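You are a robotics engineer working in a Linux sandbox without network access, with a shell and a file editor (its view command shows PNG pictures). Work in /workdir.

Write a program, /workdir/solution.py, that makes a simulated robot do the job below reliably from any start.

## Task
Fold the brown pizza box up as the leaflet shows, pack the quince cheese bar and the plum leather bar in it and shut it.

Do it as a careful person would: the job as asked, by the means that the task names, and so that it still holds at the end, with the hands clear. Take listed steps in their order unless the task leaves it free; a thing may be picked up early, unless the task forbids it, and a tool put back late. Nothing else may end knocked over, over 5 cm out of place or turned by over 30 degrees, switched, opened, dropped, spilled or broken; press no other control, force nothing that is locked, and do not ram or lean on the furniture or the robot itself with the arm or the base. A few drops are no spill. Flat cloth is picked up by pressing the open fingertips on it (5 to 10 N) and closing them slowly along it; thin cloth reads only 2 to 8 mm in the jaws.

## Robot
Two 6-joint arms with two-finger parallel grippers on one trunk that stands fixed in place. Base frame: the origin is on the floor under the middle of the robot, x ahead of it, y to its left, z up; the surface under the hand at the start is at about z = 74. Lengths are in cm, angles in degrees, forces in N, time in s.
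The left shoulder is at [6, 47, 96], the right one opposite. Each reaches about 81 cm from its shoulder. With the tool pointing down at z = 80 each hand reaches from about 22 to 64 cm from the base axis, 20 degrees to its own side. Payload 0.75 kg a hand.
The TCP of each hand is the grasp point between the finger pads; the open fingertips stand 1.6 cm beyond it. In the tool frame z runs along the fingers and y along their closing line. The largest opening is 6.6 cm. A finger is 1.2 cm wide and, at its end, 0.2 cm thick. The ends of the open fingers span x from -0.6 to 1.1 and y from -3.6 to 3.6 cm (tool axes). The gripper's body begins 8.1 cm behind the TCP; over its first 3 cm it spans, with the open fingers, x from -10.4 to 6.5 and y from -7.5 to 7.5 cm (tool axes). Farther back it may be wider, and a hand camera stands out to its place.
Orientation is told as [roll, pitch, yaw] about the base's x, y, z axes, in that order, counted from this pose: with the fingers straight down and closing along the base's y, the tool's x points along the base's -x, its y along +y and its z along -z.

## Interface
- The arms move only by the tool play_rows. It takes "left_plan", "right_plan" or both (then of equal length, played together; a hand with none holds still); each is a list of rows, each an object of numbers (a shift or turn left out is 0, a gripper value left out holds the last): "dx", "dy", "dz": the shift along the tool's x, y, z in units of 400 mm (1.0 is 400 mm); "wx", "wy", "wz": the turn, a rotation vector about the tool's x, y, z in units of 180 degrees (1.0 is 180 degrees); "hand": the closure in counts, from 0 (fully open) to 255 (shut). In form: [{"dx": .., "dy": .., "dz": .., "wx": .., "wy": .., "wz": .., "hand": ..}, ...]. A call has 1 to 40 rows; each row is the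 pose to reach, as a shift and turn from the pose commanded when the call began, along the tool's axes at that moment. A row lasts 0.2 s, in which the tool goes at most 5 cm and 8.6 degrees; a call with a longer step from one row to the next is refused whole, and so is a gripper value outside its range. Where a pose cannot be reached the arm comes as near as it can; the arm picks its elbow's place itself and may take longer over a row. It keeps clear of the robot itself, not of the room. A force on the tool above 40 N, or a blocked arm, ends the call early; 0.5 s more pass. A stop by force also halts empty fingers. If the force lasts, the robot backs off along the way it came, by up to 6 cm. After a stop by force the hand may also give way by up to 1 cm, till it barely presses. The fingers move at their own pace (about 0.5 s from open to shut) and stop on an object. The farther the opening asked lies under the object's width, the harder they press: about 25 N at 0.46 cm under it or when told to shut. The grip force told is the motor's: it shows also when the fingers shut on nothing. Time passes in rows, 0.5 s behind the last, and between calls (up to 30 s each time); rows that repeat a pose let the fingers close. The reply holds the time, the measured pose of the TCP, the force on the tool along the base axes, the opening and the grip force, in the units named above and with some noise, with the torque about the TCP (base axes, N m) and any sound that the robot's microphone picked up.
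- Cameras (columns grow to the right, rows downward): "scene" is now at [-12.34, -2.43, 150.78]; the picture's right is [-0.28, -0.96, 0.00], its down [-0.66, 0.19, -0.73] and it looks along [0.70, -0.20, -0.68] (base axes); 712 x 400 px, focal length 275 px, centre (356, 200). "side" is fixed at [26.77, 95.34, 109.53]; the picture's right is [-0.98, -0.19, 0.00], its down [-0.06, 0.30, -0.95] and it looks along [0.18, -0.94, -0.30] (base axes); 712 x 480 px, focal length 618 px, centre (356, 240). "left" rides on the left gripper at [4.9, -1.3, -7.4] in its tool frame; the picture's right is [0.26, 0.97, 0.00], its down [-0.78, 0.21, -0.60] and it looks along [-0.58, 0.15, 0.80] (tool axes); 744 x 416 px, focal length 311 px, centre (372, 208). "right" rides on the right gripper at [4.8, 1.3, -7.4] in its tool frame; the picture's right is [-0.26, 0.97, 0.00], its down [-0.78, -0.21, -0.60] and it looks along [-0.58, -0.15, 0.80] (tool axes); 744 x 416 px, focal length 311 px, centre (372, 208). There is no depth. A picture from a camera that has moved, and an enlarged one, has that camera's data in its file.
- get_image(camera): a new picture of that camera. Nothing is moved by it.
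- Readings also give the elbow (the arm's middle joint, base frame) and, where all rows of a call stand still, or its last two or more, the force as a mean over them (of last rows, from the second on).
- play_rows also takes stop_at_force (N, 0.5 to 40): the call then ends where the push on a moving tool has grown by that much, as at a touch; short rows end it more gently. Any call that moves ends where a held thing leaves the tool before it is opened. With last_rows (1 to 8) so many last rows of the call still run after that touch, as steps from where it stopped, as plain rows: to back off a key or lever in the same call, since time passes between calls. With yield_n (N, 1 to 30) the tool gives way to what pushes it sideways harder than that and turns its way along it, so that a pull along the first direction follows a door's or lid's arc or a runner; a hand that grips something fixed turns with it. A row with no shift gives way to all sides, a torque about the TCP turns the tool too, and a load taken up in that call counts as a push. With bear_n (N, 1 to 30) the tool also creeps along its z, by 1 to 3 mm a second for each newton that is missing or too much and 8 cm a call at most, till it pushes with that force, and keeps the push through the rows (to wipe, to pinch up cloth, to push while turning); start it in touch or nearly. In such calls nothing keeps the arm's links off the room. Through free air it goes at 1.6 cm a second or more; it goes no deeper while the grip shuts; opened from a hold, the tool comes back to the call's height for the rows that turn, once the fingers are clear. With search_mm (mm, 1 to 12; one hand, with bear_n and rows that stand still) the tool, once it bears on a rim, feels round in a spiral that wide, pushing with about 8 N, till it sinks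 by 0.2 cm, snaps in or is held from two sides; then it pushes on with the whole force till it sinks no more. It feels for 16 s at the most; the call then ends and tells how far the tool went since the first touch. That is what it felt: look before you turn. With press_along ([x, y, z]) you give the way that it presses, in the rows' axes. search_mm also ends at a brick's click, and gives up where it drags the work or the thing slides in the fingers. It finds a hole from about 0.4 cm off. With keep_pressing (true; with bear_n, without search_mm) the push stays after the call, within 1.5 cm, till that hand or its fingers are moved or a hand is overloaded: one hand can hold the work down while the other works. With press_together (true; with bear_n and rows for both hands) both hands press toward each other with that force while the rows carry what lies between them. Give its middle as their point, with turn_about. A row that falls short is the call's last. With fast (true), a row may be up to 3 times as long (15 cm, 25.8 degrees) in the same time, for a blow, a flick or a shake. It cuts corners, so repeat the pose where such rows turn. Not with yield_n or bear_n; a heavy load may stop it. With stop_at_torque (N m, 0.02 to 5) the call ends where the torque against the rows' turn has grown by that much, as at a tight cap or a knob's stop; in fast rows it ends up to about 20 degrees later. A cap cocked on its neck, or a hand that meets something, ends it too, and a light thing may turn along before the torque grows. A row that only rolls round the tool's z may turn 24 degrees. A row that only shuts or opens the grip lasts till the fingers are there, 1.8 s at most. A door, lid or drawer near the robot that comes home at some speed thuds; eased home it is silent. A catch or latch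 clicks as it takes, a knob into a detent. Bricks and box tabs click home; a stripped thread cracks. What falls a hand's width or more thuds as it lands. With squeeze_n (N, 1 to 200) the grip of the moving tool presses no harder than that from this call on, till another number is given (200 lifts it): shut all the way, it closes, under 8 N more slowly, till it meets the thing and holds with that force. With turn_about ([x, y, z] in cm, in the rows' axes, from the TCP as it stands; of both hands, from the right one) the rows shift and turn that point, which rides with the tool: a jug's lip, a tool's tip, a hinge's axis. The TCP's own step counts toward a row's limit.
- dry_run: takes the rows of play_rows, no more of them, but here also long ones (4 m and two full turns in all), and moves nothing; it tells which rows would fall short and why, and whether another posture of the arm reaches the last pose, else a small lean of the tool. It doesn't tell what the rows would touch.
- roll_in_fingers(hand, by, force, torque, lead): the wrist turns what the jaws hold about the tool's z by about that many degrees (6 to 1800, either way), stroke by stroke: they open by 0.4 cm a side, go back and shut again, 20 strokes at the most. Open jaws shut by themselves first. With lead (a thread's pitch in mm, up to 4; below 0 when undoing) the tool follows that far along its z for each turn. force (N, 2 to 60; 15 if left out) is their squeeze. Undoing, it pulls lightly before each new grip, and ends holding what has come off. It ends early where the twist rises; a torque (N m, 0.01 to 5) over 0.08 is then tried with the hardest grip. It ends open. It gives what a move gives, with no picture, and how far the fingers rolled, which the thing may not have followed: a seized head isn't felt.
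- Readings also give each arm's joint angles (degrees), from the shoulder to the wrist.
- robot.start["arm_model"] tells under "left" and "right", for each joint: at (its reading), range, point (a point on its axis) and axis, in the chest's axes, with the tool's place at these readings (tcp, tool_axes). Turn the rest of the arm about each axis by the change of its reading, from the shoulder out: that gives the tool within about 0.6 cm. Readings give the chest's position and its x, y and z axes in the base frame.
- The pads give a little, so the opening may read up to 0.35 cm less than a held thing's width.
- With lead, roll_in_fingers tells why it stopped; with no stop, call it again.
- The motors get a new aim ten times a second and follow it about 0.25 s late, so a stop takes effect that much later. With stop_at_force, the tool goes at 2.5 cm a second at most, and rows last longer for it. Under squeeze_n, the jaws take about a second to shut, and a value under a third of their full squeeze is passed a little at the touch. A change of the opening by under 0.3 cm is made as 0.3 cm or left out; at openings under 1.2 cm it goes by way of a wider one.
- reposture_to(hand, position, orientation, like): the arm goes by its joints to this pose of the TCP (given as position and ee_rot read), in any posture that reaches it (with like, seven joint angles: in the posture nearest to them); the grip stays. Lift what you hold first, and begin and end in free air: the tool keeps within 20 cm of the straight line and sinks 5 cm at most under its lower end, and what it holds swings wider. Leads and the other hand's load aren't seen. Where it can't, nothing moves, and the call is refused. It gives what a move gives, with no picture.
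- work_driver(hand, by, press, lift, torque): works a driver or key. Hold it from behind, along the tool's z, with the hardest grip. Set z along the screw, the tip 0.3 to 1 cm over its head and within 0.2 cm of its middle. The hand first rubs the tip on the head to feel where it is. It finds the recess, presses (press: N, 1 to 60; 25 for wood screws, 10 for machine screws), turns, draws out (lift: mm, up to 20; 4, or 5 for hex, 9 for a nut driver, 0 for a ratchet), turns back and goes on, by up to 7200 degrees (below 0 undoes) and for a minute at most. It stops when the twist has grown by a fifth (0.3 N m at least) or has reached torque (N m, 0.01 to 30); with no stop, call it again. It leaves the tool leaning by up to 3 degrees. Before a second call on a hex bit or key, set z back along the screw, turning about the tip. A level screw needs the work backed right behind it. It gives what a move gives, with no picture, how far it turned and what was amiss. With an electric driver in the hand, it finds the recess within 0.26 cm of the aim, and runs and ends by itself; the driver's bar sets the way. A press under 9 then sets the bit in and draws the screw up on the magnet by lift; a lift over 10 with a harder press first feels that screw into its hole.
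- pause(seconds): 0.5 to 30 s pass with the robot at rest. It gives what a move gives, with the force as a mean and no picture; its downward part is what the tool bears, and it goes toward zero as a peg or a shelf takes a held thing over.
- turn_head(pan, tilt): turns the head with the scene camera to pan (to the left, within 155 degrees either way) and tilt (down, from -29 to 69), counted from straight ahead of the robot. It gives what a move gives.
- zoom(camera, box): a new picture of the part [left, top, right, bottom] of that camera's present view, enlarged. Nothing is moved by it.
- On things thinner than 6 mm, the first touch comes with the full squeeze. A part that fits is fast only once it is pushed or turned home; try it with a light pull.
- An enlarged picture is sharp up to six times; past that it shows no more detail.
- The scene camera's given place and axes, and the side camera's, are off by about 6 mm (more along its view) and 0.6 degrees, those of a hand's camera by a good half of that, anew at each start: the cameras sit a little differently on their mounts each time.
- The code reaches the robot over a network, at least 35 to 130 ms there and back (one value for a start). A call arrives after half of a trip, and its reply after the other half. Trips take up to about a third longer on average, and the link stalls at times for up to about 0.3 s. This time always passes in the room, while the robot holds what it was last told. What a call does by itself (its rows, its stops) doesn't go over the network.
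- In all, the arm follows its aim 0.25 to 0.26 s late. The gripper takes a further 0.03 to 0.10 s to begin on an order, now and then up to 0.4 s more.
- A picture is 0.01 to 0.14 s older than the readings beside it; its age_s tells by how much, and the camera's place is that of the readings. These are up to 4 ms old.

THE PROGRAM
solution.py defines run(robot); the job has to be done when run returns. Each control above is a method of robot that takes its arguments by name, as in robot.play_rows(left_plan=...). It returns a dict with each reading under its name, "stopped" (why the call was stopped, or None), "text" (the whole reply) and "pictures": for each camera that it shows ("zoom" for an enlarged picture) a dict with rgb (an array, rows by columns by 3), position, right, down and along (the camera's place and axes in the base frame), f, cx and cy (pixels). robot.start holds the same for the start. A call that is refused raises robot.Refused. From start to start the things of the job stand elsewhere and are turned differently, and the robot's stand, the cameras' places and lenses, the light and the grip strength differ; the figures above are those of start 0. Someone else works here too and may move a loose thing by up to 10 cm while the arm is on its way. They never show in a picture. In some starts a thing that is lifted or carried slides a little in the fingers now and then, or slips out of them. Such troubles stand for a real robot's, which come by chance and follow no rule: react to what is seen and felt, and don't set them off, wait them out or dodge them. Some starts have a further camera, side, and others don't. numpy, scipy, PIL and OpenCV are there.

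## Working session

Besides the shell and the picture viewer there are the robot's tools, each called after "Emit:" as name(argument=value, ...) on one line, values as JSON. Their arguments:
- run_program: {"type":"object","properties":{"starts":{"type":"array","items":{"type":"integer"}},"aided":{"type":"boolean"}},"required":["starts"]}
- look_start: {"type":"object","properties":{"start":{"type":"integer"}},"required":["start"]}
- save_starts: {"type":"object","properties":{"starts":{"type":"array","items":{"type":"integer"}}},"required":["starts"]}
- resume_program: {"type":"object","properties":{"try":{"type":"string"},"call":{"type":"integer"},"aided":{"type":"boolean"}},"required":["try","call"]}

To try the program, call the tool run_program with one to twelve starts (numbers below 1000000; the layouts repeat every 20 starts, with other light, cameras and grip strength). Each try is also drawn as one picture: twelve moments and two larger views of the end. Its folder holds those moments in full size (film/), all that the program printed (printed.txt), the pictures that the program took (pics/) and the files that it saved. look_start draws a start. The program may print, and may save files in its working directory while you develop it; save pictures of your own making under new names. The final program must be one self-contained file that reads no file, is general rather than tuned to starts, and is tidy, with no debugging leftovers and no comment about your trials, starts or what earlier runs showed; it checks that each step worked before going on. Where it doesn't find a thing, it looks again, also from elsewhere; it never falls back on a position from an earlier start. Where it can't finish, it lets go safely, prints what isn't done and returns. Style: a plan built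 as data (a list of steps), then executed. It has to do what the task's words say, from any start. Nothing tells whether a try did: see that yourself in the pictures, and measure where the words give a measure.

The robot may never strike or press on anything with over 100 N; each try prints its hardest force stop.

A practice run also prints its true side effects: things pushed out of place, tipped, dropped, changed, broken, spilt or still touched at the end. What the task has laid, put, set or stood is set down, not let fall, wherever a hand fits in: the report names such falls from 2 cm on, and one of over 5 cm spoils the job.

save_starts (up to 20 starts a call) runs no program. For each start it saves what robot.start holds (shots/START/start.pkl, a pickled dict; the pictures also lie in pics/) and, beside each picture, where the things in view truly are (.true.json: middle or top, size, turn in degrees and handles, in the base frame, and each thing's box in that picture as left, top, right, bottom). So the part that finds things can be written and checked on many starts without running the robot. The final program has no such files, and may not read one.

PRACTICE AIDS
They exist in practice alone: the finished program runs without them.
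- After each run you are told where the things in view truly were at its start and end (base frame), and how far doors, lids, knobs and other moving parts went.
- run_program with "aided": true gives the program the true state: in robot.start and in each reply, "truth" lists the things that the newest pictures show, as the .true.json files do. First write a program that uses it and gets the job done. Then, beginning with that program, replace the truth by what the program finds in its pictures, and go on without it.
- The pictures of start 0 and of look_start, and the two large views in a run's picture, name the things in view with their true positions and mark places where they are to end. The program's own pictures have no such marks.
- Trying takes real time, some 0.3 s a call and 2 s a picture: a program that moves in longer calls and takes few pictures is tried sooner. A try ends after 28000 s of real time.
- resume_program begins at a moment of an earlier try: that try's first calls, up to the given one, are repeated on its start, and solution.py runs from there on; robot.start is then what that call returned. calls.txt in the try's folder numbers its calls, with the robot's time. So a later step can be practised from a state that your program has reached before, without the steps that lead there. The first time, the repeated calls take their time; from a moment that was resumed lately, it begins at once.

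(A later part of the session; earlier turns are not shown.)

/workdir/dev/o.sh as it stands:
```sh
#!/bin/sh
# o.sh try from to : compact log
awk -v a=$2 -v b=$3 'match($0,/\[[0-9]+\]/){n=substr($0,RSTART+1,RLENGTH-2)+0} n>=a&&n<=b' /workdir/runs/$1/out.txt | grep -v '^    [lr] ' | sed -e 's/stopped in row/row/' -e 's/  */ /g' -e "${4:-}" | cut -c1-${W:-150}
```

Emit:
run_program(starts=[0,3,10,12], aided=true)

```text
start 0: the program ran to its end; ended at 1020 s after 549 calls; force stops 2, the hardest at 40 N; side effects: none; picture: runs/066_start0/film.png
truly, at the start (base frame, cm): brown pizza box middle [42.2, 10.4, 74.1], turned -10.0 degrees; quince cheese bar middle [37.3, -24.0, 74.8], turned -64.0 degrees; brown pizza box inside top [42.2, 10.5, 74.3], turned -10.0 degrees; plum leather bar middle [63.2, -18.3, 74.8], turned -99.0 degrees; brown pizza box left front ear middle [29.3, 1.3, 74.1], turned to -0.0 degrees (shut 90.0, open 0.0); brown pizza box left side middle [31.3, 12.3, 74.1], turned to -0.0 degrees (shut 90.0, open 0.0); brown pizza box inner wall middle [39.0, -7.4, 74.1], turned to -0.0 degrees (shut 90.0, open 0.0); brown pizza box front wall middle [40.1, -1.0, 74.1], turned to -0.0 degrees (shut 90.0, open 0.0); brown pizza box wall top middle [39.5, -4.2, 74.1], turned to -0.0 degrees (shut 90.0, open 0.0); brown pizza box left back ear middle [33.3, 23.4, 74.1], turned to 0.0 degrees (shut 90.0, open 0.0); brown pizza box back wall middle [44.2, 21.8, 74.1], turned to -0.0 degrees (shut 90.0, open 0.0); brown pizza box right front ear middle [51.0, -2.7, 74.1], turned to -0.0 degrees (shut 90.0, open 0.0); brown pizza box right side middle [53.1, 8.4, 74.1], turned to -0.0 degrees (shut 90.0, open 0.0); brown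 pizza box left lid wing middle [36.5, 34.8, 74.1], turned to 0.0 degrees (shut 90.0, open 0.0); brown pizza box right back ear middle [55.0, 19.5, 74.1], turned to 0.0 degrees (shut 90.0, open 0.0)
truly, at the end (base frame, cm): brown pizza box middle [35.1, -0.9, 74.2], turned -1.0 degrees; quince cheese bar middle [47.4, -35.7, 74.8], turned -1.0 degrees; brown pizza box inside top [35.1, -0.7, 74.3], turned -1.0 degrees; plum leather bar middle [63.2, -18.3, 74.8], turned -99.0 degrees; brown pizza box lid flap middle [35.7, 32.3, 74.2], turned to 0.7 degrees (shut 90.0, open 0.0); brown pizza box left lid wing middle [25.5, 22.3, 74.2], turned to 0.3 degrees (shut 90.0, open 0.0); brown pizza box lid middle [35.5, 21.8, 74.1], turned to 0.0 degrees (shut 90.0, open 0.0); brown pizza box right lid wing middle [45.5, 21.9, 74.2], turned to 0.3 degrees (shut 90.0, open 0.0); brown pizza box wall top middle [35.0, -9.2, 80.0], turned to 79.2 degrees (shut 90.0, open 0.0); brown pizza box left front ear middle [29.7, -9.1, 77.1], turned to 89.6 degrees (shut 90.0, open 0.0); brown pizza box front wall middle [35.0, -9.5, 77.1], turned to 89.6 degrees (shut 90.0, open 0.0); brown pizza box inner wall middle [35.0, -8.8, 77.2], turned to 99.9 degrees (shut 90.0, open 0.0); brown pizza box back wall middle [35.3, 10.7, 74.2], turned to -0.0 degrees (shut 90.0, open 0.0); brown pizza box left back ear middle [30.0, 7.5, 77.1], turned to 91.2 degrees (shut 90.0, open 0.0); brown pizza box right front ear middle [40.2, -9.3, 77.1], turned to 89.6 degrees (shut 90.0, open 0.0); brown pizza box right back ear middle [40.5, 7.3, 77.1], turned to 91.4 degrees (shut 90.0, open 0.0)
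truly, parts that move: brown pizza box left front ear turns from 90 (shut) to 0 (open) degrees: -0 at the start, -31.6 to 172 on the way, 89.6 at the end; brown pizza box left side turns from 90 (shut) to 0 (open) degrees: -0 at the start, -0.1 to 149.3 on the way, 88.8 at the end; brown pizza box inner wall turns from 90 (shut) to 0 (open) degrees: -0 at the start, -0.3 to 111 on the way, 99.9 at the end; brown pizza box front wall turns from 90 (shut) to 0 (open) degrees: -0 at the start, -3 to 90.5 on the way, 89.6 at the end; brown pizza box wall top turns from 90 (shut) to 0 (open) degrees: -0 at the start, -0.3 to 96.3 on the way, 79.2 at the end; brown pizza box left back ear turns from 90 (shut) to 0 (open) degrees: 0 at the start, -31.8 to 172 on the way, 91.2 at the end; brown pizza box back wall turns from 90 (shut) to 0 (open) degrees: -0 at the start, -2.7 to 0.8 on the way, -0 at the end; brown pizza box right front ear turns from 90 (shut) to 0 (open) degrees: -0 at the start, -27 to 172 on the way, 89.6 at the end
solution.py:832: RuntimeWarning: invalid value encountered in arcsin
  tilt = max(0.0, np.degrees(np.arctan2(edge[1], -edge[0]) - np.arcsin(height / np.linalg.norm(edge))))
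[270] Could not fold the near side up at this go: stopped in row 2 (right hand): the force on the tool passed its limit at 40 N (the rea
[300] Could not fold the near side up at this go: stopped in row 2 (right hand): the force on the tool passed its limit at 40 N (the rea
[509] Could not fold the back wall up at this go: the box has been moved
[527] Could not fold the back wall up at this go: the box has been moved
[544] Could not fold the back wall up at this go: the box has been moved
[549] Not done: fold the back wall up; fold the near wing; fold the far wing; fold the flap; pack the quince cheese bar; pack the plum l

start 3: the program ran to its end; ended at 1089 s after 586 calls; force stops 2, the hardest at 40 N; side effects: none; picture: runs/066_start3/film.png
truly, at the start (base frame, cm): brown pizza box middle [32.0, 10.5, 74.1], turned -17.0 degrees; quince cheese bar middle [27.5, -15.1, 74.8], turned -73.0 degrees; brown pizza box inside top [32.0, 10.7, 74.3], turned -17.0 degrees; plum leather bar middle [37.1, -25.4, 74.8], turned -176.0 degrees; brown pizza box back wall middle [35.4, 21.6, 74.1], turned to -0.0 degrees (shut 90.0, open 0.0); brown pizza box right side middle [42.6, 7.3, 74.1], turned to -0.0 degrees (shut 90.0, open 0.0); brown pizza box left side middle [21.4, 13.7, 74.1], turned to -0.0 degrees (shut 90.0, open 0.0); brown pizza box right back ear middle [45.8, 18.0, 74.1], turned to 0.0 degrees (shut 90.0, open 0.0); brown pizza box left back ear middle [24.7, 24.5, 74.1], turned to 0.0 degrees (shut 90.0, open 0.0); brown pizza box front wall middle [28.6, -0.6, 74.1], turned to -0.0 degrees (shut 90.0, open 0.0); brown pizza box right front ear middle [39.2, -3.5, 74.1], turned to -0.0 degrees (shut 90.0, open 0.0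); brown pizza box inner wall middle [26.7, -6.7, 74.1], turned to -0.0 degrees (shut 90.0, open 0.0); brown pizza box wall top middle [27.6, -3.7, 74.1], turned to -0.0 degrees (shut 90.0, open 0.0); brown pizza box left front ear middle [18.1, 3.0, 74.1], turned to -0.0 degrees (shut 90.0, open 0.0); brown pizza box lid middle [38.6, 32.1, 74.1], turned to 0.0 degrees (shut 90.0, open 0.0); pizza box leaflet middle [61.9, 8.3, 87.3], turned -87.0 degrees
truly, at the end (base frame, cm): brown pizza box middle [35.0, 0.1, 74.2], turned -1.0 degrees; quince cheese bar middle [56.2, -24.2, 74.8], turned 180.0 degrees; brown pizza box inside top [35.0, 0.3, 74.3], turned -1.0 degrees; plum leather bar middle [48.3, -34.9, 74.8], turned 179.0 degrees; brown pizza box lid flap middle [35.5, 33.3, 74.2], turned to 0.9 degrees (shut 90.0, open 0.0); brown pizza box left lid wing middle [25.4, 23.3, 74.2], turned to 0.4 degrees (shut 90.0, open 0.0); brown pizza box lid middle [35.3, 22.8, 74.1], turned to 0.0 degrees (shut 90.0, open 0.0); brown pizza box right lid wing middle [45.3, 23.0, 74.2], turned to 0.2 degrees (shut 90.0, open 0.0); brown pizza box wall top middle [34.9, -8.2, 80.0], turned to 80.0 degrees (shut 90.0, open 0.0); brown pizza box back wall middle [35.2, 11.7, 74.2], turned to -0.1 degrees (shut 90.0, open 0.0); brown pizza box front wall middle [34.9, -8.5, 77.1], turned to 89.6 degrees (shut 90.0, open 0.0); brown pizza box left front ear middle [29.6, -8.1, 77.1], turned to 89.6 degrees (shut 90.0, open 0.0); brown pizza box left back ear middle [29.9, 8.5, 77.1], turned to 91.2 degrees (shut 90.0, open 0.0); brown pizza box inner wall middle [34.9, -7.8, 77.2], turned to 99.2 degrees (shut 90.0, open 0.0); brown pizza box right front ear middle [40.2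, -8.3, 77.1], turned to 89.6 degrees (shut 90.0, open 0.0); brown pizza box right back ear middle [40.4, 8.2, 77.1], turned to 93.2 degrees (shut 90.0, open 0.0)
truly, parts that move: brown pizza box back wall turns from 90 (shut) to 0 (open) degrees: -0 at the start, -2.6 to 0.6 on the way, -0.1 at the end; brown pizza box right side turns from 90 (shut) to 0 (open) degrees: -0 at the start, -0 to 151.1 on the way, 88.8 at the end; brown pizza box left side turns from 90 (shut) to 0 (open) degrees: -0 at the start, -0 to 149.1 on the way, 88.8 at the end; brown pizza box right back ear turns from 90 (shut) to 0 (open) degrees: 0 at the start, -34 to 172 on the way, 93.2 at the end; brown pizza box left back ear turns from 90 (shut) to 0 (open) degrees: 0 at the start, -30.4 to 172 on the way, 91.2 at the end; brown pizza box front wall turns from 90 (shut) to 0 (open) degrees: -0 at the start, -4.3 to 90.4 on the way, 89.6 at the end; brown pizza box right front ear turns from 90 (shut) to 0 (open) degrees: -0 at the start, -33.7 to 172 on the way, 89.6 at the end; brown pizza box inner wall turns from 90 (shut) to 0 (open) degrees: -0 at the start, -0.4 to 112.4 on the way, 99.2 at the end
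solution.py:832: RuntimeWarning: invalid value encountered in arcsin
  tilt = max(0.0, np.degrees(np.arctan2(edge[1], -edge[0]) - np.arcsin(height / np.linalg.norm(edge))))
[315] Could not fold the near side up at this go: stopped in row 2 (right hand): the force on the tool passed its limit at 40 N (the rea
[346] Could not fold the near side up at this go: stopped in row 2 (right hand): the force on the tool passed its limit at 40 N (the rea
[536] Could not fold the back wall up at this go: the box has been moved
[554] Could not fold the back wall up at this go: the box has been moved
[581] Could not fold the back wall up at this go: the box has been moved
[586] Not done: fold the back wall up; fold the near wing; fold the far wing; fold the flap; pack the quince cheese bar; pack the plum l

start 10: the program ran to its end; ended at 828 s after 453 calls; force stops 2, the hardest at 40 N; side effects: none; picture: runs/066_start10/film.png
truly, at the start (base frame, cm): brown pizza box middle [31.9, 11.3, 74.1], turned -7.0 degrees; quince cheese bar middle [26.0, -18.7, 74.8], turned 66.0 degrees; brown pizza box inside top [31.9, 11.5, 74.3], turned -7.0 degrees; plum leather bar middle [56.8, -10.6, 74.8], turned 22.0 degrees; brown pizza box back wall middle [33.4, 22.8, 74.1], turned to -0.0 degrees (shut 90.0, open 0.0); brown pizza box right back ear middle [44.3, 21.1, 74.1], turned to 0.0 degrees (shut 90.0, open 0.0); brown pizza box lid middle [34.8, 33.8, 74.1], turned to 0.0 degrees (shut 90.0, open 0.0); brown pizza box right side middle [42.8, 9.9, 74.1], turned to -0.0 degrees (shut 90.0, open 0.0); brown pizza box left back ear middle [22.4, 23.9, 74.1], turned to 0.0 degrees (shut 90.0, open 0.0); brown pizza box right lid wing middle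 [44.7, 32.8, 74.1], turned to 0.0 degrees (shut 90.0, open 0.0); brown pizza box left side middle [20.9, 12.7, 74.1], turned to -0.0 degrees (shut 90.0, open 0.0); brown pizza box left lid wing middle [24.9, 35.4, 74.1], turned to 0.0 degrees (shut 90.0, open 0.0); brown pizza box front wall middle [30.4, -0.2, 74.1], turned to -0.0 degrees (shut 90.0, open 0.0); brown pizza box right front ear middle [41.4, -1.3, 74.1], turned to -0.0 degrees (shut 90.0, open 0.0); brown pizza box lid flap middle [36.1, 44.2, 74.1], turned to 0.0 degrees (shut 90.0, open 0.0); brown pizza box wall top middle [30.0, -3.4, 74.1], turned to -0.0 degrees (shut 90.0, open 0.0)
truly, at the end (base frame, cm): brown pizza box middle [37.3, 5.3, 74.2], turned 3.0 degrees; quince cheese bar middle [31.6, -43.7, 74.8], turned 90.0 degrees; brown pizza box inside top [37.3, 5.5, 74.3], turned 3.0 degrees; plum leather bar middle [56.8, -10.6, 74.8], turned 22.0 degrees; brown pizza box lid flap middle [35.7, 38.5, 74.2], turned to 0.2 degrees (shut 90.0, open 0.0); brown pizza box left lid wing middle [26.3, 27.8, 74.2], turned to 0.3 degrees (shut 90.0, open 0.0); brown pizza box lid middle [36.2, 27.9, 74.1], turned to 0.0 degrees (shut 90.0, open 0.0); brown pizza box right lid wing middle [46.2, 28.8, 74.2], turned to 0.1 degrees (shut 90.0, open 0.0); brown pizza box left back ear middle [31.5, 13.3, 77.3], turned to 92.5 degrees (shut 90.0, open 0.0); brown pizza box back wall middle [36.8, 16.9, 74.1], turned to -0.0 degrees (shut 90.0, open 0.0); brown pizza box right back ear middle [42.3, 13.8, 77.2], turned to 92.1 degrees (shut 90.0, open 0.0); brown pizza box inner wall middle [37.9, -6.1, 82.0], turned to 15.8 degrees (shut 90.0, open 0.0); brown pizza box wall top middle [38.0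, -7.0, 79.0], turned to 42.8 degrees (shut 90.0, open 0.0); brown pizza box left side middle [28.9, 4.9, 77.1], turned to 84.8 degrees (shut 90.0, open 0.0); brown pizza box front wall middle [37.9, -5.2, 76.4], turned to 50.0 degrees (shut 90.0, open 0.0); brown pizza box left front ear middle [32.3, -3.1, 77.3], turned to 92.6 degrees (shut 90.0, open 0.0)
truly, parts that move: brown pizza box back wall turns from 90 (shut) to 0 (open) degrees: -0 at the start, -1.4 to 0.7 on the way, -0 at the end; brown pizza box right back ear turns from 90 (shut) to 0 (open) degrees: 0 at the start, -33.8 to 172 on the way, 92.1 at the end; brown pizza box lid turns from 90 (shut) to 0 (open) degrees: 0 at the start, -0.5 to 1.2 on the way, 0 at the end; brown pizza box right side turns from 90 (shut) to 0 (open) degrees: -0 at the start, -0 to 151.4 on the way, 87 at the end; brown pizza box left back ear turns from 90 (shut) to 0 (open) degrees: 0 at the start, -22.8 to 172 on the way, 92.5 at the end; brown pizza box right lid wing turns from 90 (shut) to 0 (open) degrees: 0 at the start, 0 to 0.1 on the way, 0.1 at the end; brown pizza box left side turns from 90 (shut) to 0 (open) degrees: -0 at the start, -0 to 145.4 on the way, 84.8 at the end; brown pizza box left lid wing turns from 90 (shut) to 0 (open) degrees: 0 at the start, 0 to 0.3 on the way, 0.3 at the end
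[285] Could not fold the near side up at this go: stopped in row 2 (right hand): the force on the tool passed its limit at 40 N (the rea
[448] Could not roll the front wall over the ears and lock its tabs at this go: stopped in row 15 (right hand): the force on the tool pa
[453] Not done: roll the front wall over the ears and lock its tabs; fold the back wall up; fold the near wing; fold the far wing; fold

start 12: the program ran to its end; ended at 807 s after 415 calls; force stops 1, the hardest at 40 N; side effects: none; picture: runs/066_start12/film.png
truly, at the start (base frame, cm): brown pizza box middle [36.0, 9.9, 74.1], turned -25.0 degrees; quince cheese bar middle [43.2, -14.2, 74.8], turned 40.0 degrees; brown pizza box inside top [36.0, 10.1, 74.3], turned -25.0 degrees; plum leather bar middle [56.2, -13.2, 74.8], turned 14.0 degrees; brown pizza box back wall middle [40.9, 20.4, 74.1], turned to -0.0 degrees (shut 90.0, open 0.0); brown pizza box left back ear middle [30.8, 24.8, 74.1], turned to 0.0 degrees (shut 90.0, open 0.0); brown pizza box left side middle [26.0, 14.7, 74.1], turned to -0.0 degrees (shut 90.0, open 0.0); brown pizza box lid middle [45.6, 30.4, 74.1], turned to 0.0 degrees (shut 90.0, open 0.0); brown pizza box left lid wing middle [36.8, 35.0, 74.1], turned to 0.0 degrees (shut 90.0, open 0.0); brown pizza box right back ear middle [50.8, 15.4, 74.1], turned to 0.0 degrees (shut 90.0, open 0.0); brown pizza box right side middle [46.0, 5.2, 74.1], turned to -0.0 degrees (shut 90.0, open 0.0); brown pizza box right lid wing middle [54.8, 26.4, 74.1], turned to 0.0 degrees (shut 90.0, open 0.0); brown pizza box right front ear middle [41.1, -5.0, 74.1], turned to -0.0 degrees (shut 90.0, open 0.0); brown pizza box inner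 wall middle [28.3, -6.4, 74.1], turned to -0.0 degrees (shut 90.0, open 0.0); brown pizza box wall top middle [29.6, -3.5, 74.1], turned to -0.0 degrees (shut 90.0, open 0.0); brown pizza box front wall middle [31.0, -0.5, 74.1], turned to -0.0 degrees (shut 90.0, open 0.0)
truly, at the end (base frame, cm): brown pizza box middle [35.3, 0.8, 74.2], turned 0.0 degrees; quince cheese bar middle [50.3, -33.2, 74.8], turned 91.0 degrees; brown pizza box inside top [35.3, 1.0, 74.3], turned 0.0 degrees; plum leather bar middle [58.2, -12.8, 74.8], turned 14.0 degrees; brown pizza box lid flap middle [35.3, 33.9, 76.1], turned to 0.8 degrees (shut 90.0, open 0.0); brown pizza box left lid wing middle [25.3, 23.7, 75.4], turned to 6.9 degrees (shut 90.0, open 0.0); brown pizza box lid middle [35.3, 23.4, 75.1], turned to 4.9 degrees (shut 90.0, open 0.0); brown pizza box right lid wing middle [45.2, 23.7, 75.1], turned to 1.0 degrees (shut 90.0, open 0.0); brown pizza box inner wall middle [35.2, -17.2, 74.3], turned to -0.3 degrees (shut 90.0, open 0.0); brown pizza box wall top middle [35.2, -14.0, 74.2], turned to 4.0 degrees (shut 90.0, open 0.0); brown pizza box left front ear middle [26.1, -10.3, 77.1], turned to -19.6 degrees (shut 90.0, open 0.0); brown pizza box left back ear middle [30.0, 9.8, 77.1], turned to 77.8 degrees (shut 90.0, open 0.0); brown pizza box back wall middle [35.3, 12.4, 74.2], turned to 1.1 degrees (shut 90.0, open 0.0); brown pizza box front wall middle [35.2, -10.8, 74.2], turned to -1.0 degrees (shut 90.0, open 0.0); brown pizza box right front ear middle [43.9, -10.4, 77.1], turned to -7.9 degrees (shut 90.0, open 0.0); brown pizza box right back ear middle [40.6, 9.7, 77.1], turned to 78.1 degrees (shut 90.0, open 0.0)
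truly, parts that move: brown pizza box back wall turns from 90 (shut) to 0 (open) degrees: -0 at the start, -0.5 to 17.9 on the way, 1.1 at the end; brown pizza box left back ear turns from 90 (shut) to 0 (open) degrees: 0 at the start, -43 to 149.8 on the way, 77.8 at the end; brown pizza box left side turns from 90 (shut) to 0 (open) degrees: -0 at the start, -0 to 152 on the way, 89.6 at the end; brown pizza box lid turns from 90 (shut) to 0 (open) degrees: 0 at the start, -0.1 to 33.3 on the way, 4.9 at the end; brown pizza box left lid wing turns from 90 (shut) to 0 (open) degrees: 0 at the start, 0 to 7 on the way, 6.9 at the end; brown pizza box right back ear turns from 90 (shut) to 0 (open) degrees: 0 at the start, -37.3 to 149.8 on the way, 78.1 at the end; brown pizza box right side turns from 90 (shut) to 0 (open) degrees: -0 at the start, -0 to 151.9 on the way, 88.8 at the end; brown pizza box right lid wing turns from 90 (shut) to 0 (open) degrees: 0 at the start, 0 to 1.1 on the way, 1 at the end
solution.py:832: RuntimeWarning: invalid value encountered in arcsin
  tilt = max(0.0, np.degrees(np.arctan2(edge[1], -edge[0]) - np.arcsin(height / np.linalg.norm(edge))))
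[321] Could not fold the near side up at this go: stopped in row 2 (right hand): the force on the tool passed its limit at 40 N (the rea
[331] Could not fold the near side up at this go: the box does not look as it should
[340] Could not turn the back ears in at this go: the box has been moved
[350] Could not turn the back ears in at this go: the box has been moved
[360] Could not turn the back ears in at this go: the box has been moved
[415] Not done: turn the back ears in; lift the end of the inner wall; turn the front ears in; roll the front wall over the ears and loc
```

```bash
cd /workdir; cat > dev/o2.sh <<'E'
#!/bin/sh
# o2.sh try from to [grep]: log with only the named parts' truth
sh /workdir/dev/o.sh $1 $2 $3 "s/| .*\b\($4=[-0-9]*\).* @/| \1 @/" | grep -v 'bar [qp]'
E
for s in 0 3; do W=130 sh dev/o2.sh 066_start$s 225 $([ $s = 0 ] && echo 345 || echo 385) NS | grep -v dragged | tail -n 42; echo; done
```

```text
 [231] bite r:e 0.2,-0.3,0.1 F -1,-1,18 o5.53 | NS=37 @38.7,-3.2 5 t0
 [232] fold r:e 0.2,-0.3,-0.2 F -8,1,29 o3.54 | NS=104 @38.7,-3.2 5 t0
 [235] look 39.5,-3.5,2.7 err 0.0,0.1,-0.0 mis 0.000 NS=51
== [235] fold the near side up t=424 | NS=52 @39.4,-3.9 2 t0
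 [246] look 38.3,-3.0,6.8 err -0.0,0.1,0.0 mis 0.001 
 [253] bite r:e 0.1,-0.1,0.0 F -3,-2,14 o5.36 | NS=54 @38.1,-3.5 6 t0
 [255] fold r:e -0.2,-0.2,0.0 F 1,3,5 o2.6 | NS=82 @38.1,-3.5 6 t0
 [259] look 38.5,-3.0,7.1 err 0.0,0.1,0.0 mis 0.000 NS=71
== [259] fold the near side up t=474 | NS=69 @38.3,-3.4 6 t0
 [270] TEXT row 2 (right hand): the force on the tool passed its limit at 40 N (the readings are from
 [270] at stop r:e 0.1,-0.6,0.1 F 5,3,4 o0.0 | NS=147 @38.4,-3.4 6 t0
Could not fold the near side up at this go: row 2 (right hand): the force on the tool passed its limit at 40 N (the readings are f
 [276] look 43.2,-1.7,14.9 err 0.0,0.1,0.1 mis 0.000 NS=82(85) NFE=-10 NBE=-9
 [277] look 43.2,-1.7,14.9 err 0.0,0.1,0.1 mis 0.000 NS=83 NFE=-10 NBE=-9
== [277] fold the near side up t=507 | NS=85 @43.1,-2.2 14 t0
 [288] look 38.8,-3.2,9.4 err 0.0,0.1,0.1 mis 0.000 NS=82(84)
 [300] TEXT row 2 (right hand): the force on the tool passed its limit at 40 N (the readings are from
 [300] at stop r:e 0.4,-0.8,0.3 F 7,6,2 o0.0 | NS=149 @39.0,-3.5 9 t0
Could not fold the near side up at this go: row 2 (right hand): the force on the tool passed its limit at 40 N (the readings are f
 [306] look 44.0,-1.6,18.7 err 0.0,0.1,0.1 mis 0.000 NS=86 NFE=-14 NBE=-14
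 [307] look 44.0,-1.6,18.7 err 0.0,0.1,0.1 mis 0.000 NS=85 NFE=-14 NBE=-14
== [307] turn the back ears in t=560 | NS=88 @43.9,-2.1 18 t0
 [318] look 36.7,0.5,5.6 err 0.0,0.1,0.0 mis 0.000 
 [329] look 35.3,1.2,0.8 err 0.0,0.1,0.0 mis 0.000 
 [344] twisted l:e 0.1,0.0,0.1 F -8,12,1 o0.2 | NS=91 @35.2,0.9 0 t0

 [229] look 38.1,-2.7,8.0 err 0.1,0.1,0.1 mis 0.000 
 [238] bite r:e -0.4,-0.1,-0.1 F 1,1,11 o5.15 | FBE=-16 FFE=-16 FaS=86 @38.3,-2.9 7 t0
 [240] fold r:e 0.0,-0.1,0.1 F 8,6,-0 o5.15 | NS=23 @38.6,-3.0 7 t0
 [244] look 38.5,-5.5,19.7 err 0.0,0.1,0.1 mis 0.000 NS=22
 [245] look 38.5,-5.5,19.7 err 0.0,0.1,0.1 mis 0.000 NS=22
== [245] fold the near side up t=420 | NS=22 @38.6,-5.6 19 t0
 [256] look 38.5,-3.1,9.4 err 0.1,0.1,0.1 mis 0.001 
 [265] bite r:e -0.1,-0.3,-0.1 F -5,-6,16 o5.98 | NS=22 @38.5,-3.3 9 t0
 [266] fold r:e -0.3,-0.5,-0.2 F -15,-6,31 o5.08 | NS=73 @38.6,-3.3 9 t0
 [269] look 39.8,-3.7,4.7 err 0.0,0.1,0.0 mis 0.001 NS=36
== [269] fold the near side up t=465 | NS=36 @40.0,-3.9 4 t0
 [278] bite r:e -0.1,-0.2,-0.0 F -2,-4,16 o5.7 | NS=39 @39.9,-3.9 4 t0
 [279] fold r:e -0.1,-0.4,-0.4 F -12,-4,29 o3.61 | NS=104 @39.8,-4.0 4 t0
 [282] look 40.1,-3.8,2.5 err 0.1,0.1,0.1 mis 0.001 NS=53
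== [282] fold the near side up t=493 | NS=53 @40.2,-3.9 2 t0
 [291] look 38.5,-3.1,6.9 err 0.0,0.1,0.0 mis 0.001 
 [299] bite r:e 0.0,-0.3,-0.0 F -4,-4,14 o5.45 | NS=57 @38.5,-3.3 6 t0
 [301] fold r:e -0.5,-0.4,-0.1 F 3,3,8 o2.69 | NS=82 @38.6,-3.3 7 t0
 [305] look 38.9,-3.1,7.5 err 0.1,0.1,0.1 mis 0.001 NS=73(70)
== [305] fold the near side up t=541 | NS=70 @39.0,-3.2 7 t0
 [315] TEXT row 2 (right hand): the force on the tool passed its limit at 40 N (the readings are from
 [315] at stop r:e 0.2,-0.7,0.1 F 10,9,3 o0.0 | NS=147 @39.2,-3.1 8 t0
Could not fold the near side up at this go: row 2 (right hand): the force on the tool passed its limit at 40 N (the readings are f
 [321] look 42.0,-2.2,10.8 err 0.1,0.1,0.2 mis 0.001 NS=83 NFE=-9 NBE=-8
 [322] look 42.0,-2.2,10.8 err 0.1,0.1,0.1 mis 0.001 NS=83 NFE=-9 NBE=-9
== [322] fold the near side up t=573 | NS=84 @42.1,-2.3 10 t0
 [333] look 38.5,-3.3,7.7 err 0.1,0.1,0.1 mis 0.001 
 [346] TEXT row 2 (right hand): the force on the tool passed its limit at 40 N (the readings are from
 [346] at stop r:e 0.3,-0.6,0.1 F 6,4,4 o0.0 | NS=149 @39.1,-3.3 8 t0
Could not fold the near side up at this go: row 2 (right hand): the force on the tool passed its limit at 40 N (the readings are f
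 [352] look 41.8,-2.6,11.8 err 0.1,0.1,0.1 mis 0.000 NS=90 NFE=-14 NBE=-13
 [353] look 41.8,-2.6,11.8 err 0.1,0.1,0.1 mis 0.000 NS=89 NFE=-13 NBE=-13
== [353] turn the back ears in t=625 | NS=88 @41.9,-2.7 11 t0
 [364] look 36.2,0.5,3.8 err 0.1,0.0,0.1 mis 0.001 
 [375] look 35.3,1.1,1.2 err 0.1,0.1,0.1 mis 0.001 
```

```bash
cd /workdir; for s in 0 3 10 12; do grep -h "crushed\|at stop" runs/066_start$s/out.txt | sed 's/  */ /g' | cut -c1-130; echo; done; W=170 sh dev/o.sh 066_start0 478 530 's/FBE.*IW/IW/;s/NBE.*WT/WT/'; W=170 sh dev/o.sh 066_start10 395 455 's/FBE=9. //;s/NBE=9. //'
```

```text
 [170] crushed 18 a151 l:e -0.3,-0.3,0.3 F 10,-5,21 o0.0 | FBE=-27 FFE=-27 FaS=149 @33.0,1.8 3 t0
 [270] at stop r:e 0.1,-0.6,0.1 F 5,3,4 o0.0 | FBE=-12 FFE=-11 FaS=83 NBE=-24 NFE=-24 NS=147 @38.4,-3.4 6 t0
 [300] at stop r:e 0.4,-0.8,0.3 F 7,6,2 o0.0 | FBE=-12 FFE=-11 FaS=83 NBE=-32 NFE=-32 NS=149 @39.0,-3.5 9 t0

 [215] crushed 21 a153 l:e -0.5,-0.2,0.1 F 13,-7,22 o0.0 | FBE=-34 FFE=-34 FaS=151 @32.7,1.8 5 t0
 [315] at stop r:e 0.2,-0.7,0.1 F 10,9,3 o0.0 | FBE=-16 FFE=-16 FaS=85 NBE=-24 NFE=-23 NS=147 @39.2,-3.1 8 t0
 [346] at stop r:e 0.3,-0.6,0.1 F 6,4,4 o0.0 | FBE=-16 FFE=-11 FaS=85 NBE=-30 NFE=-30 NS=149 @39.1,-3.3 8 t0

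 [183] crushed 21 a153 l:e -0.1,-0.1,-0.2 F 10,2,26 o0.0 | FBE=-34 FFE=-34 FaS=151 @32.8,2.2 4 t0
 [285] at stop r:e 0.1,-0.5,0.2 F 5,3,4 o0.0 | FBE=-16 FFE=-16 FaS=85 NBE=-23 NFE=-22 NS=144 @39.2,-2.6 7 t0
 [448] at stop r:e 1.1,0.8,3.2 F 9,9,2 o3.42 | FBE=92 FFE=110 FaS=91 FW=91 IW=29 NBE=93 NFE=109 NS=91 WT=75 @37.4,2.7 3 t0

 [189] crushed 21 a152 l:e -0.3,-0.1,0.1 F 12,-3,24 o0.0 | FBE=-37 FFE=-37 FaS=152 @32.8,2.1 4 t0
 [303] crushed 15 a149 r:e 0.4,-0.7,-0.2 F -19,-10,29 o0.0 | FBE=-20 FFE=-20 FaS=87 NBE=-23 NFE=-23 NS=148 @39.3,-3.1 8 t0
 [321] at stop r:e 0.6,-0.6,0.1 F 6,4,2 o0.0 | FBE=-20 FFE=-20 FaS=87 NBE=-37 NFE=-37 NS=152 @40.1,-2.8 10 t0

 [478] rock -5 r:e 0.1,0.2,0.3 F -8,-14,21 o1.29 | IW=104 WT=70 @35.4,1.0 -1 t0
 [479] rock -10 r:e 0.1,0.1,0.1 F -2,-4,18 o1.03 | IW=106 WT=74 @35.4,1.3 -1 t0
 [481] pinched r:e 0.1,0.3,0.3 F 6,7,-1 o1.26 | IW=101 WT=72 @35.4,1.1 -1 t0
 [482] rock 0 r:e 0.1,0.1,0.2 F -7,-10,23 o1.23 | IW=102 WT=72 @35.4,1.0 -1 t0
 [483] rock -5 r:e 0.1,0.1,0.2 F -9,-15,25 o1.27 | IW=104 WT=70 @35.4,1.0 -1 t0
 [484] rock -10 r:e 0.1,0.1,-0.2 F -10,-18,24 o1.03 | IW=107 WT=73 @35.4,1.2 -1 t0
 [486] pinched r:e 0.2,0.3,0.3 F 6,8,1 o1.27 | IW=100 WT=72 @35.4,1.1 -1 t0
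 [487] rock 0 r:e 0.1,0.1,0.2 F -5,-8,19 o1.21 | IW=104 WT=70 @35.4,0.9 -1 t0
 [488] rock -5 r:e 0.1,-0.0,0.1 F -9,-15,21 o1.0 | IW=110 WT=69 @35.4,1.0 -1 t0
 [489] rock -10 r:e 0.1,0.0,0.0 F -9,-16,18 o1.04 | IW=103 WT=77 @35.4,1.2 -1 t0
 [491] pinched r:e 0.1,0.2,0.2 F 8,9,-2 o0.97 | IW=109 WT=70 @35.4,1.2 -1 t1
 [492] rock 0 r:e 0.1,0.0,0.1 F -6,-10,24 o0.85 | IW=104 WT=77 @35.4,1.1 -1 t0
 [493] TEXT None heard: click, click
 [493] rock -5 r:e 0.1,-0.0,0.0 F -9,-16,26 o0.88 | IW=101 WT=80 @35.4,1.1 -1 t0
 [497] look 35.5,1.4,-0.4 err 0.0,0.1,0.1 mis 0.000 FW=89 WT=80 IW=101 FFE=94(90) NFE=93(90)
== [497] fold the back wall up t=927 | IW=100 WT=79 @35.4,1.1 -1 t0
 [502] taken r:e 0.0,0.0,-0.2 F -2,-3,5 o0.85 | IW=101 WT=79 @35.4,1.1 -1 t0
 [509] confirm -0.2,0.1,1.8 18 1.5,0.7,0.3 88
Could not fold the back wall up at this go: the box has been moved
 [514] look 35.3,0.8,-0.3 err 0.0,0.0,0.1 mis 0.000 BW=1 L=-1 LF=-1 FFE=94(90) NFE=93(90)
== [514] fold the back wall up t=957 | IW=100 WT=79 @35.3,0.5 -1 t0
 [520] taken r:e 0.1,-0.2,0.2 F 1,2,6 o0.85 | IW=101 WT=80 @35.2,0.3 -1 t0
 [527] confirm 0.0,0.1,1.1 17 1.5,0.7,0.2 111
Could not fold the back wall up at this go: the box has been moved
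 [401] twisted r:e 0.0,-0.2,-0.0 F -15,-17,1 o0.2 | FFE=150 FaS=90 IW=12 NFE=78 NS=85 @36.6,1.1 2 t0
 [406] look 36.6,0.9,2.7 err 0.0,0.1,0.1 mis 0.000 FFE=78 NS=87(85) NFE=78
== [406] turn the front ears in t=737 | FFE=79 FaS=87 IW=12 NFE=78 NS=85 @36.6,1.1 2 t0
 [421] clamped r:e 0.1,-0.2,0.0 F 6,6,-0 o0.68 | FFE=79 FaS=87 IW=12 NFE=172 NS=91 @36.7,1.1 3 t0
 [428] clamped r:e 0.0,-0.2,0.1 F -10,-9,4 o0.7 | FFE=172 FaS=88 IW=12 NFE=93 NS=85 @36.7,1.1 3 t0
 [433] look 36.8,0.9,2.9 err 0.1,0.1,0.2 mis 0.000 FFE=93 NFE=93
== [433] roll the front wall over the ears and lock its tabs t=787 | FFE=93 FaS=87 IW=12 NFE=92 NS=85 @36.7,1.1 3 t0
 [444] risen r:e 0.3,-0.3,0.3 F -7,-6,9 o2.56 | FFE=93 FaS=87 FW=77 IW=32 NFE=92 NS=86 WT=72 @36.7,1.4 3 t0
 [448] TEXT row 15 (right hand): the force on the tool passed its limit at 40 N (the readings are fro
 [448] at stop r:e 1.1,0.8,3.2 F 9,9,2 o3.42 | FFE=110 FaS=91 FW=91 IW=29 NFE=109 NS=91 WT=75 @37.4,2.7 3 t0
Could not roll the front wall over the ears and lock its tabs at this go: row 15 (right hand): the force on the tool passed its limit at 40 N (the readings are from after
 [452] look 37.3,5.1,3.2 err 0.1,0.1,0.2 mis 0.000 FW=50 WT=59(43) IW=-1(16)
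 [453] look 37.3,5.1,3.2 err 0.1,0.1,0.2 mis 0.000 FW=50 WT=59(43) IW=-1(16)
Not done: roll the front wall over the ears and lock its tabs; fold the back wall up; fold the near wing; fold the far wing; fold the flap; pack the quince cheese bar; pa
```

```bash
cd /workdir; W=170 sh dev/o.sh 066_start12 305 342 's/FBE=-1. FFE=-1. //'; sed -n 262,274p runs/066_start0/calls.txt | tr '\n' ';'
```

```text
 [308] look 38.9,-3.0,8.5 err 0.0,0.1,0.2 mis 0.000 NS=81 NFE=-10 NBE=-10
== [308] fold the near side up t=575 | FBE=-20 FFE=-20 FaS=87 NBE=-10 NFE=-10 NS=83 @39.4,-3.0 9 t0
 [321] TEXT row 2 (right hand): the force on the tool passed its limit at 40 N (the readings are from
 [321] at stop r:e 0.6,-0.6,0.1 F 6,4,2 o0.0 | FBE=-20 FFE=-20 FaS=87 NBE=-37 NFE=-37 NS=152 @40.1,-2.8 10 t0
Could not fold the near side up at this go: row 2 (right hand): the force on the tool passed its limit at 40 N (the readings are from after the stop); the commanded pose 
 [327] look 37.3,-14.7,24.6 err -2.2,0.5,-15.2 mis 1.000 BW=0(4) FaS=75(87) FFE=-11(-8) NS=89 NFE=0(-20) NBE=-20
 [328] look 42.1,-14.9,36.0 err 2.5,0.2,-3.8 mis 0.025 BW=0(4) FaS=92(87) FFE=-12(-8) FBE=-15(-20) NS=103(90) NFE=-9(-20) NBE=-40(-20)
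 [329] look 42.2,-15.2,37.3 err 2.6,-0.1,-2.5 mis 0.023 BW=0(4) FaS=91(87) FFE=-10(-8) NS=106(90) NFE=-15(-20) NBE=-34(-20)
 [330] look 41.8,-14.6,36.1 err 2.2,0.5,-3.7 mis 0.022 FW=-0(2) WT=3 IW=-0 BW=1(4) L=3(1) LF=12(1) FaS=92(87) FFE=1(-8) FBE=-16(-20) FLW=84(1) NS=99(90) NFE=-7(-20) NBE=-
 [331] look 41.8,-14.6,36.1 err 2.2,0.6,-3.7 mis 0.022 FW=-2(2) WT=8(1) IW=2 BW=-0(4) L=6(1) LF=9(1) FaS=92(87) FFE=1(-8) FBE=-16(-20) FLW=85(1) NS=83(90) NFE=-6(-20) NBE
Could not fold the near side up at this go: the box does not look as it should
 [332] look 41.8,-14.6,36.1 err 2.2,0.6,-3.8 mis 0.022 FW=-3(2) WT=6(1) IW=3 BW=1(4) L=3 LF=13(1) FaS=92(87) FFE=1(-8) FBE=-16(-20) FLW=84(1) NS=104(90) NFE=-8(-20) NBE=-
 [333] look 41.8,-14.6,36.1 err 2.2,0.6,-3.7 mis 0.022 FW=-2(2) WT=5(1) IW=2 BW=1(4) L=3 LF=13(1) FaS=92(87) FFE=1(-8) FBE=-16(-20) FLW=84(1) NS=104(90) NFE=-8(-20) NBE=-
 [334] look 41.7,-14.4,36.1 err 2.1,0.8,-3.7 mis 0.013 FW=-1(2) WT=2 IW=5(1) BW=-8(4) L=15(1) LF=15(1) FaS=92(87) FFE=-6 FBE=-14(-20) FLW=-13(1) NS=89 NFE=-5(-20) NBE=-4(
 [335] look 41.7,-14.5,36.3 err 2.2,0.6,-3.5 mis 0.015 FW=-1(2) WT=6(1) IW=-0 BW=-3(4) L=8(1) LF=14(1) FaS=92(87) FFE=53(-8) FBE=-16(-20) FLW=-14(1) NS=89 NFE=-8(-20) NBE
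== [335] turn the back ears in t=611 | BW=4 FBE=-20 FFE=-8 FaS=87 NBE=-20 NFE=-20 NS=90 @40.2,-15.1 40 t15
 [340] confirm 0.0,0.1,0.2 10 -0.1,-1.8,-1.0 54
Could not turn the back ears in at this go: the box has been moved
262 481.2 s play_rows;263 481.2 s zoom;264 483.2 s play_rows;265 487.4 s play_rows;266 488.4 s play_rows;267 488.5 s zoom;268 493.7 s play_rows;269 494.7 s play_rows;270 495.9 s play_rows;271 498.5 s play_rows;272 500.6 s play_rows;273 501.6 s play_rows;274 502.5 s reposture_to;
```

```bash
cd /workdir; for s in 0 3; do grep -A14 "risen" runs/066_start$s/out.txt | sed 's/  */ /g;s/FBE=9. //;s/NBE=9. //' | cut -c1-150 | head -12; echo; done; grep -h -A3 "risen" runs/061*/out.txt | cut -c1-150 | head
```

```text
 [466] risen r:e 0.3,0.2,0.3 F -5,-7,11 o2.67 | FFE=96 FaS=86 FW=80 IW=44 NFE=92 NS=88 WT=62 @35.4,1.3 -1 t0
 [470] tucked r:e 0.1,0.3,0.3 F -8,-9,6 o3.38 | FFE=90 FaS=90 FW=89 IW=48 NFE=90 NS=90 WT=96 @35.4,1.3 -1 t0
 [471] pinched r:e 0.0,0.3,0.2 F 5,8,-7 o1.96 | FFE=90 FaS=90 FW=89 IW=70 NFE=90 NS=90 WT=93 @35.3,0.8 -1 t0
 [472] rock 0 r:e 0.0,0.2,0.2 F -7,-11,12 o1.98 | FFE=90 FaS=90 FW=89 IW=70 NFE=90 NS=90 WT=92 @35.3,0.7 -1 t0
 [473] rock -5 r:e 0.0,0.3,0.1 F -8,-12,12 o2.07 | FFE=90 FaS=89 FW=90 IW=76 NFE=90 NS=90 WT=87 @35.3,0.7 -1 t0
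 [474] rock -10 r:e 0.1,0.3,0.1 F -7,-12,10 o2.22 | FFE=92 FaS=89 FW=90 IW=77 NFE=92 NS=90 WT=86 @35.4,0.8 -1 t0
 [476] pinched r:e 0.1,0.2,0.3 F 9,10,2 o1.26 | FFE=90 FaS=88 FW=89 IW=101 NFE=90 NS=88 WT=72 @35.4,1.0 -1 t0
 [477] rock 0 r:e 0.1,0.2,0.3 F -7,-9,20 o1.23 | FFE=91 FaS=88 FW=90 IW=103 NFE=90 NS=88 WT=70 @35.4,1.0 -1 t0
 [478] rock -5 r:e 0.1,0.2,0.3 F -8,-14,21 o1.29 | FFE=91 FaS=88 FW=90 IW=104 NFE=91 NS=88 WT=70 @35.4,1.0 -1 t0
 [479] rock -10 r:e 0.1,0.1,0.1 F -2,-4,18 o1.03 | FFE=90 FaS=88 FW=90 IW=106 NFE=90 NS=88 WT=74 @35.4,1.3 -1 t0
 [481] pinched r:e 0.1,0.3,0.3 F 6,7,-1 o1.26 | FFE=90 FaS=88 FW=89 IW=101 NFE=90 NS=88 WT=72 @35.4,1.1 -1 t0
 [482] rock 0 r:e 0.1,0.1,0.2 F -7,-10,23 o1.23 | FFE=90 FaS=88 FW=90 IW=102 NFE=90 NS=88 WT=72 @35.4,1.0 -1 t0

 [506] risen r:e 0.3,0.1,0.2 F -7,-8,9 o2.44 | FFE=94 FaS=88 FW=81 IW=34 NFE=92 NS=88 WT=72 @35.6,1.6 1 t0
 [510] tucked r:e 0.2,0.2,0.2 F -5,-8,6 o3.17 | FFE=90 FaS=90 FW=89 IW=50 NFE=90 NS=90 WT=97 @35.6,1.6 1 t0
 [511] pinched r:e -0.0,0.4,0.1 F 8,11,-0 o2.0 | FFE=90 FaS=90 FW=89 IW=67 NFE=90 NS=90 WT=94 @35.4,1.1 1 t0
 [512] rock 0 r:e -0.0,0.3,0.1 F -8,-11,12 o2.02 | FFE=90 FaS=90 FW=89 IW=68 NFE=90 NS=90 WT=94 @35.4,1.0 1 t0
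 [513] rock -5 r:e -0.0,0.4,0.0 F -8,-12,10 o2.09 | FFE=90 FaS=89 FW=90 IW=75 NFE=90 NS=89 WT=88 @35.4,1.0 1 t0
 [514] rock -10 r:e 0.1,0.2,-0.1 F -1,-4,9 o1.01 | FFE=90 FaS=89 FW=90 IW=110 NFE=90 NS=89 WT=70 @35.5,1.6 1 t0
 [516] pinched r:e 0.1,0.3,0.1 F 9,12,-1 o1.17 | FFE=90 FaS=89 FW=90 IW=104 NFE=90 NS=89 WT=71 @35.4,1.4 1 t0
 [517] rock 0 r:e 0.1,-0.0,-0.1 F -7,-10,19 o0.83 | FFE=90 FaS=89 FW=90 IW=105 NFE=90 NS=89 WT=75 @35.4,1.2 1 t0
 [518] TEXT None heard: click, click
 [518] rock -5 r:e 0.1,-0.1,-0.1 F -6,-14,20 o0.87 | FFE=90 FaS=89 FW=90 IW=101 NFE=90 NS=89 WT=80 @35.4,1.2 1 t0
 [522] look 35.3,1.4,1.6 err 0.1,0.1,0.2 mis 0.000 FW=89 WT=80 IW=101 FFE=93(90) NFE=93(90)
== [522] fold the back wall up t=973 | FFE=90 FaS=89 FW=90 IW=100 NFE=90 NS=89 WT=79 @35.4,1.3 1 t0
```

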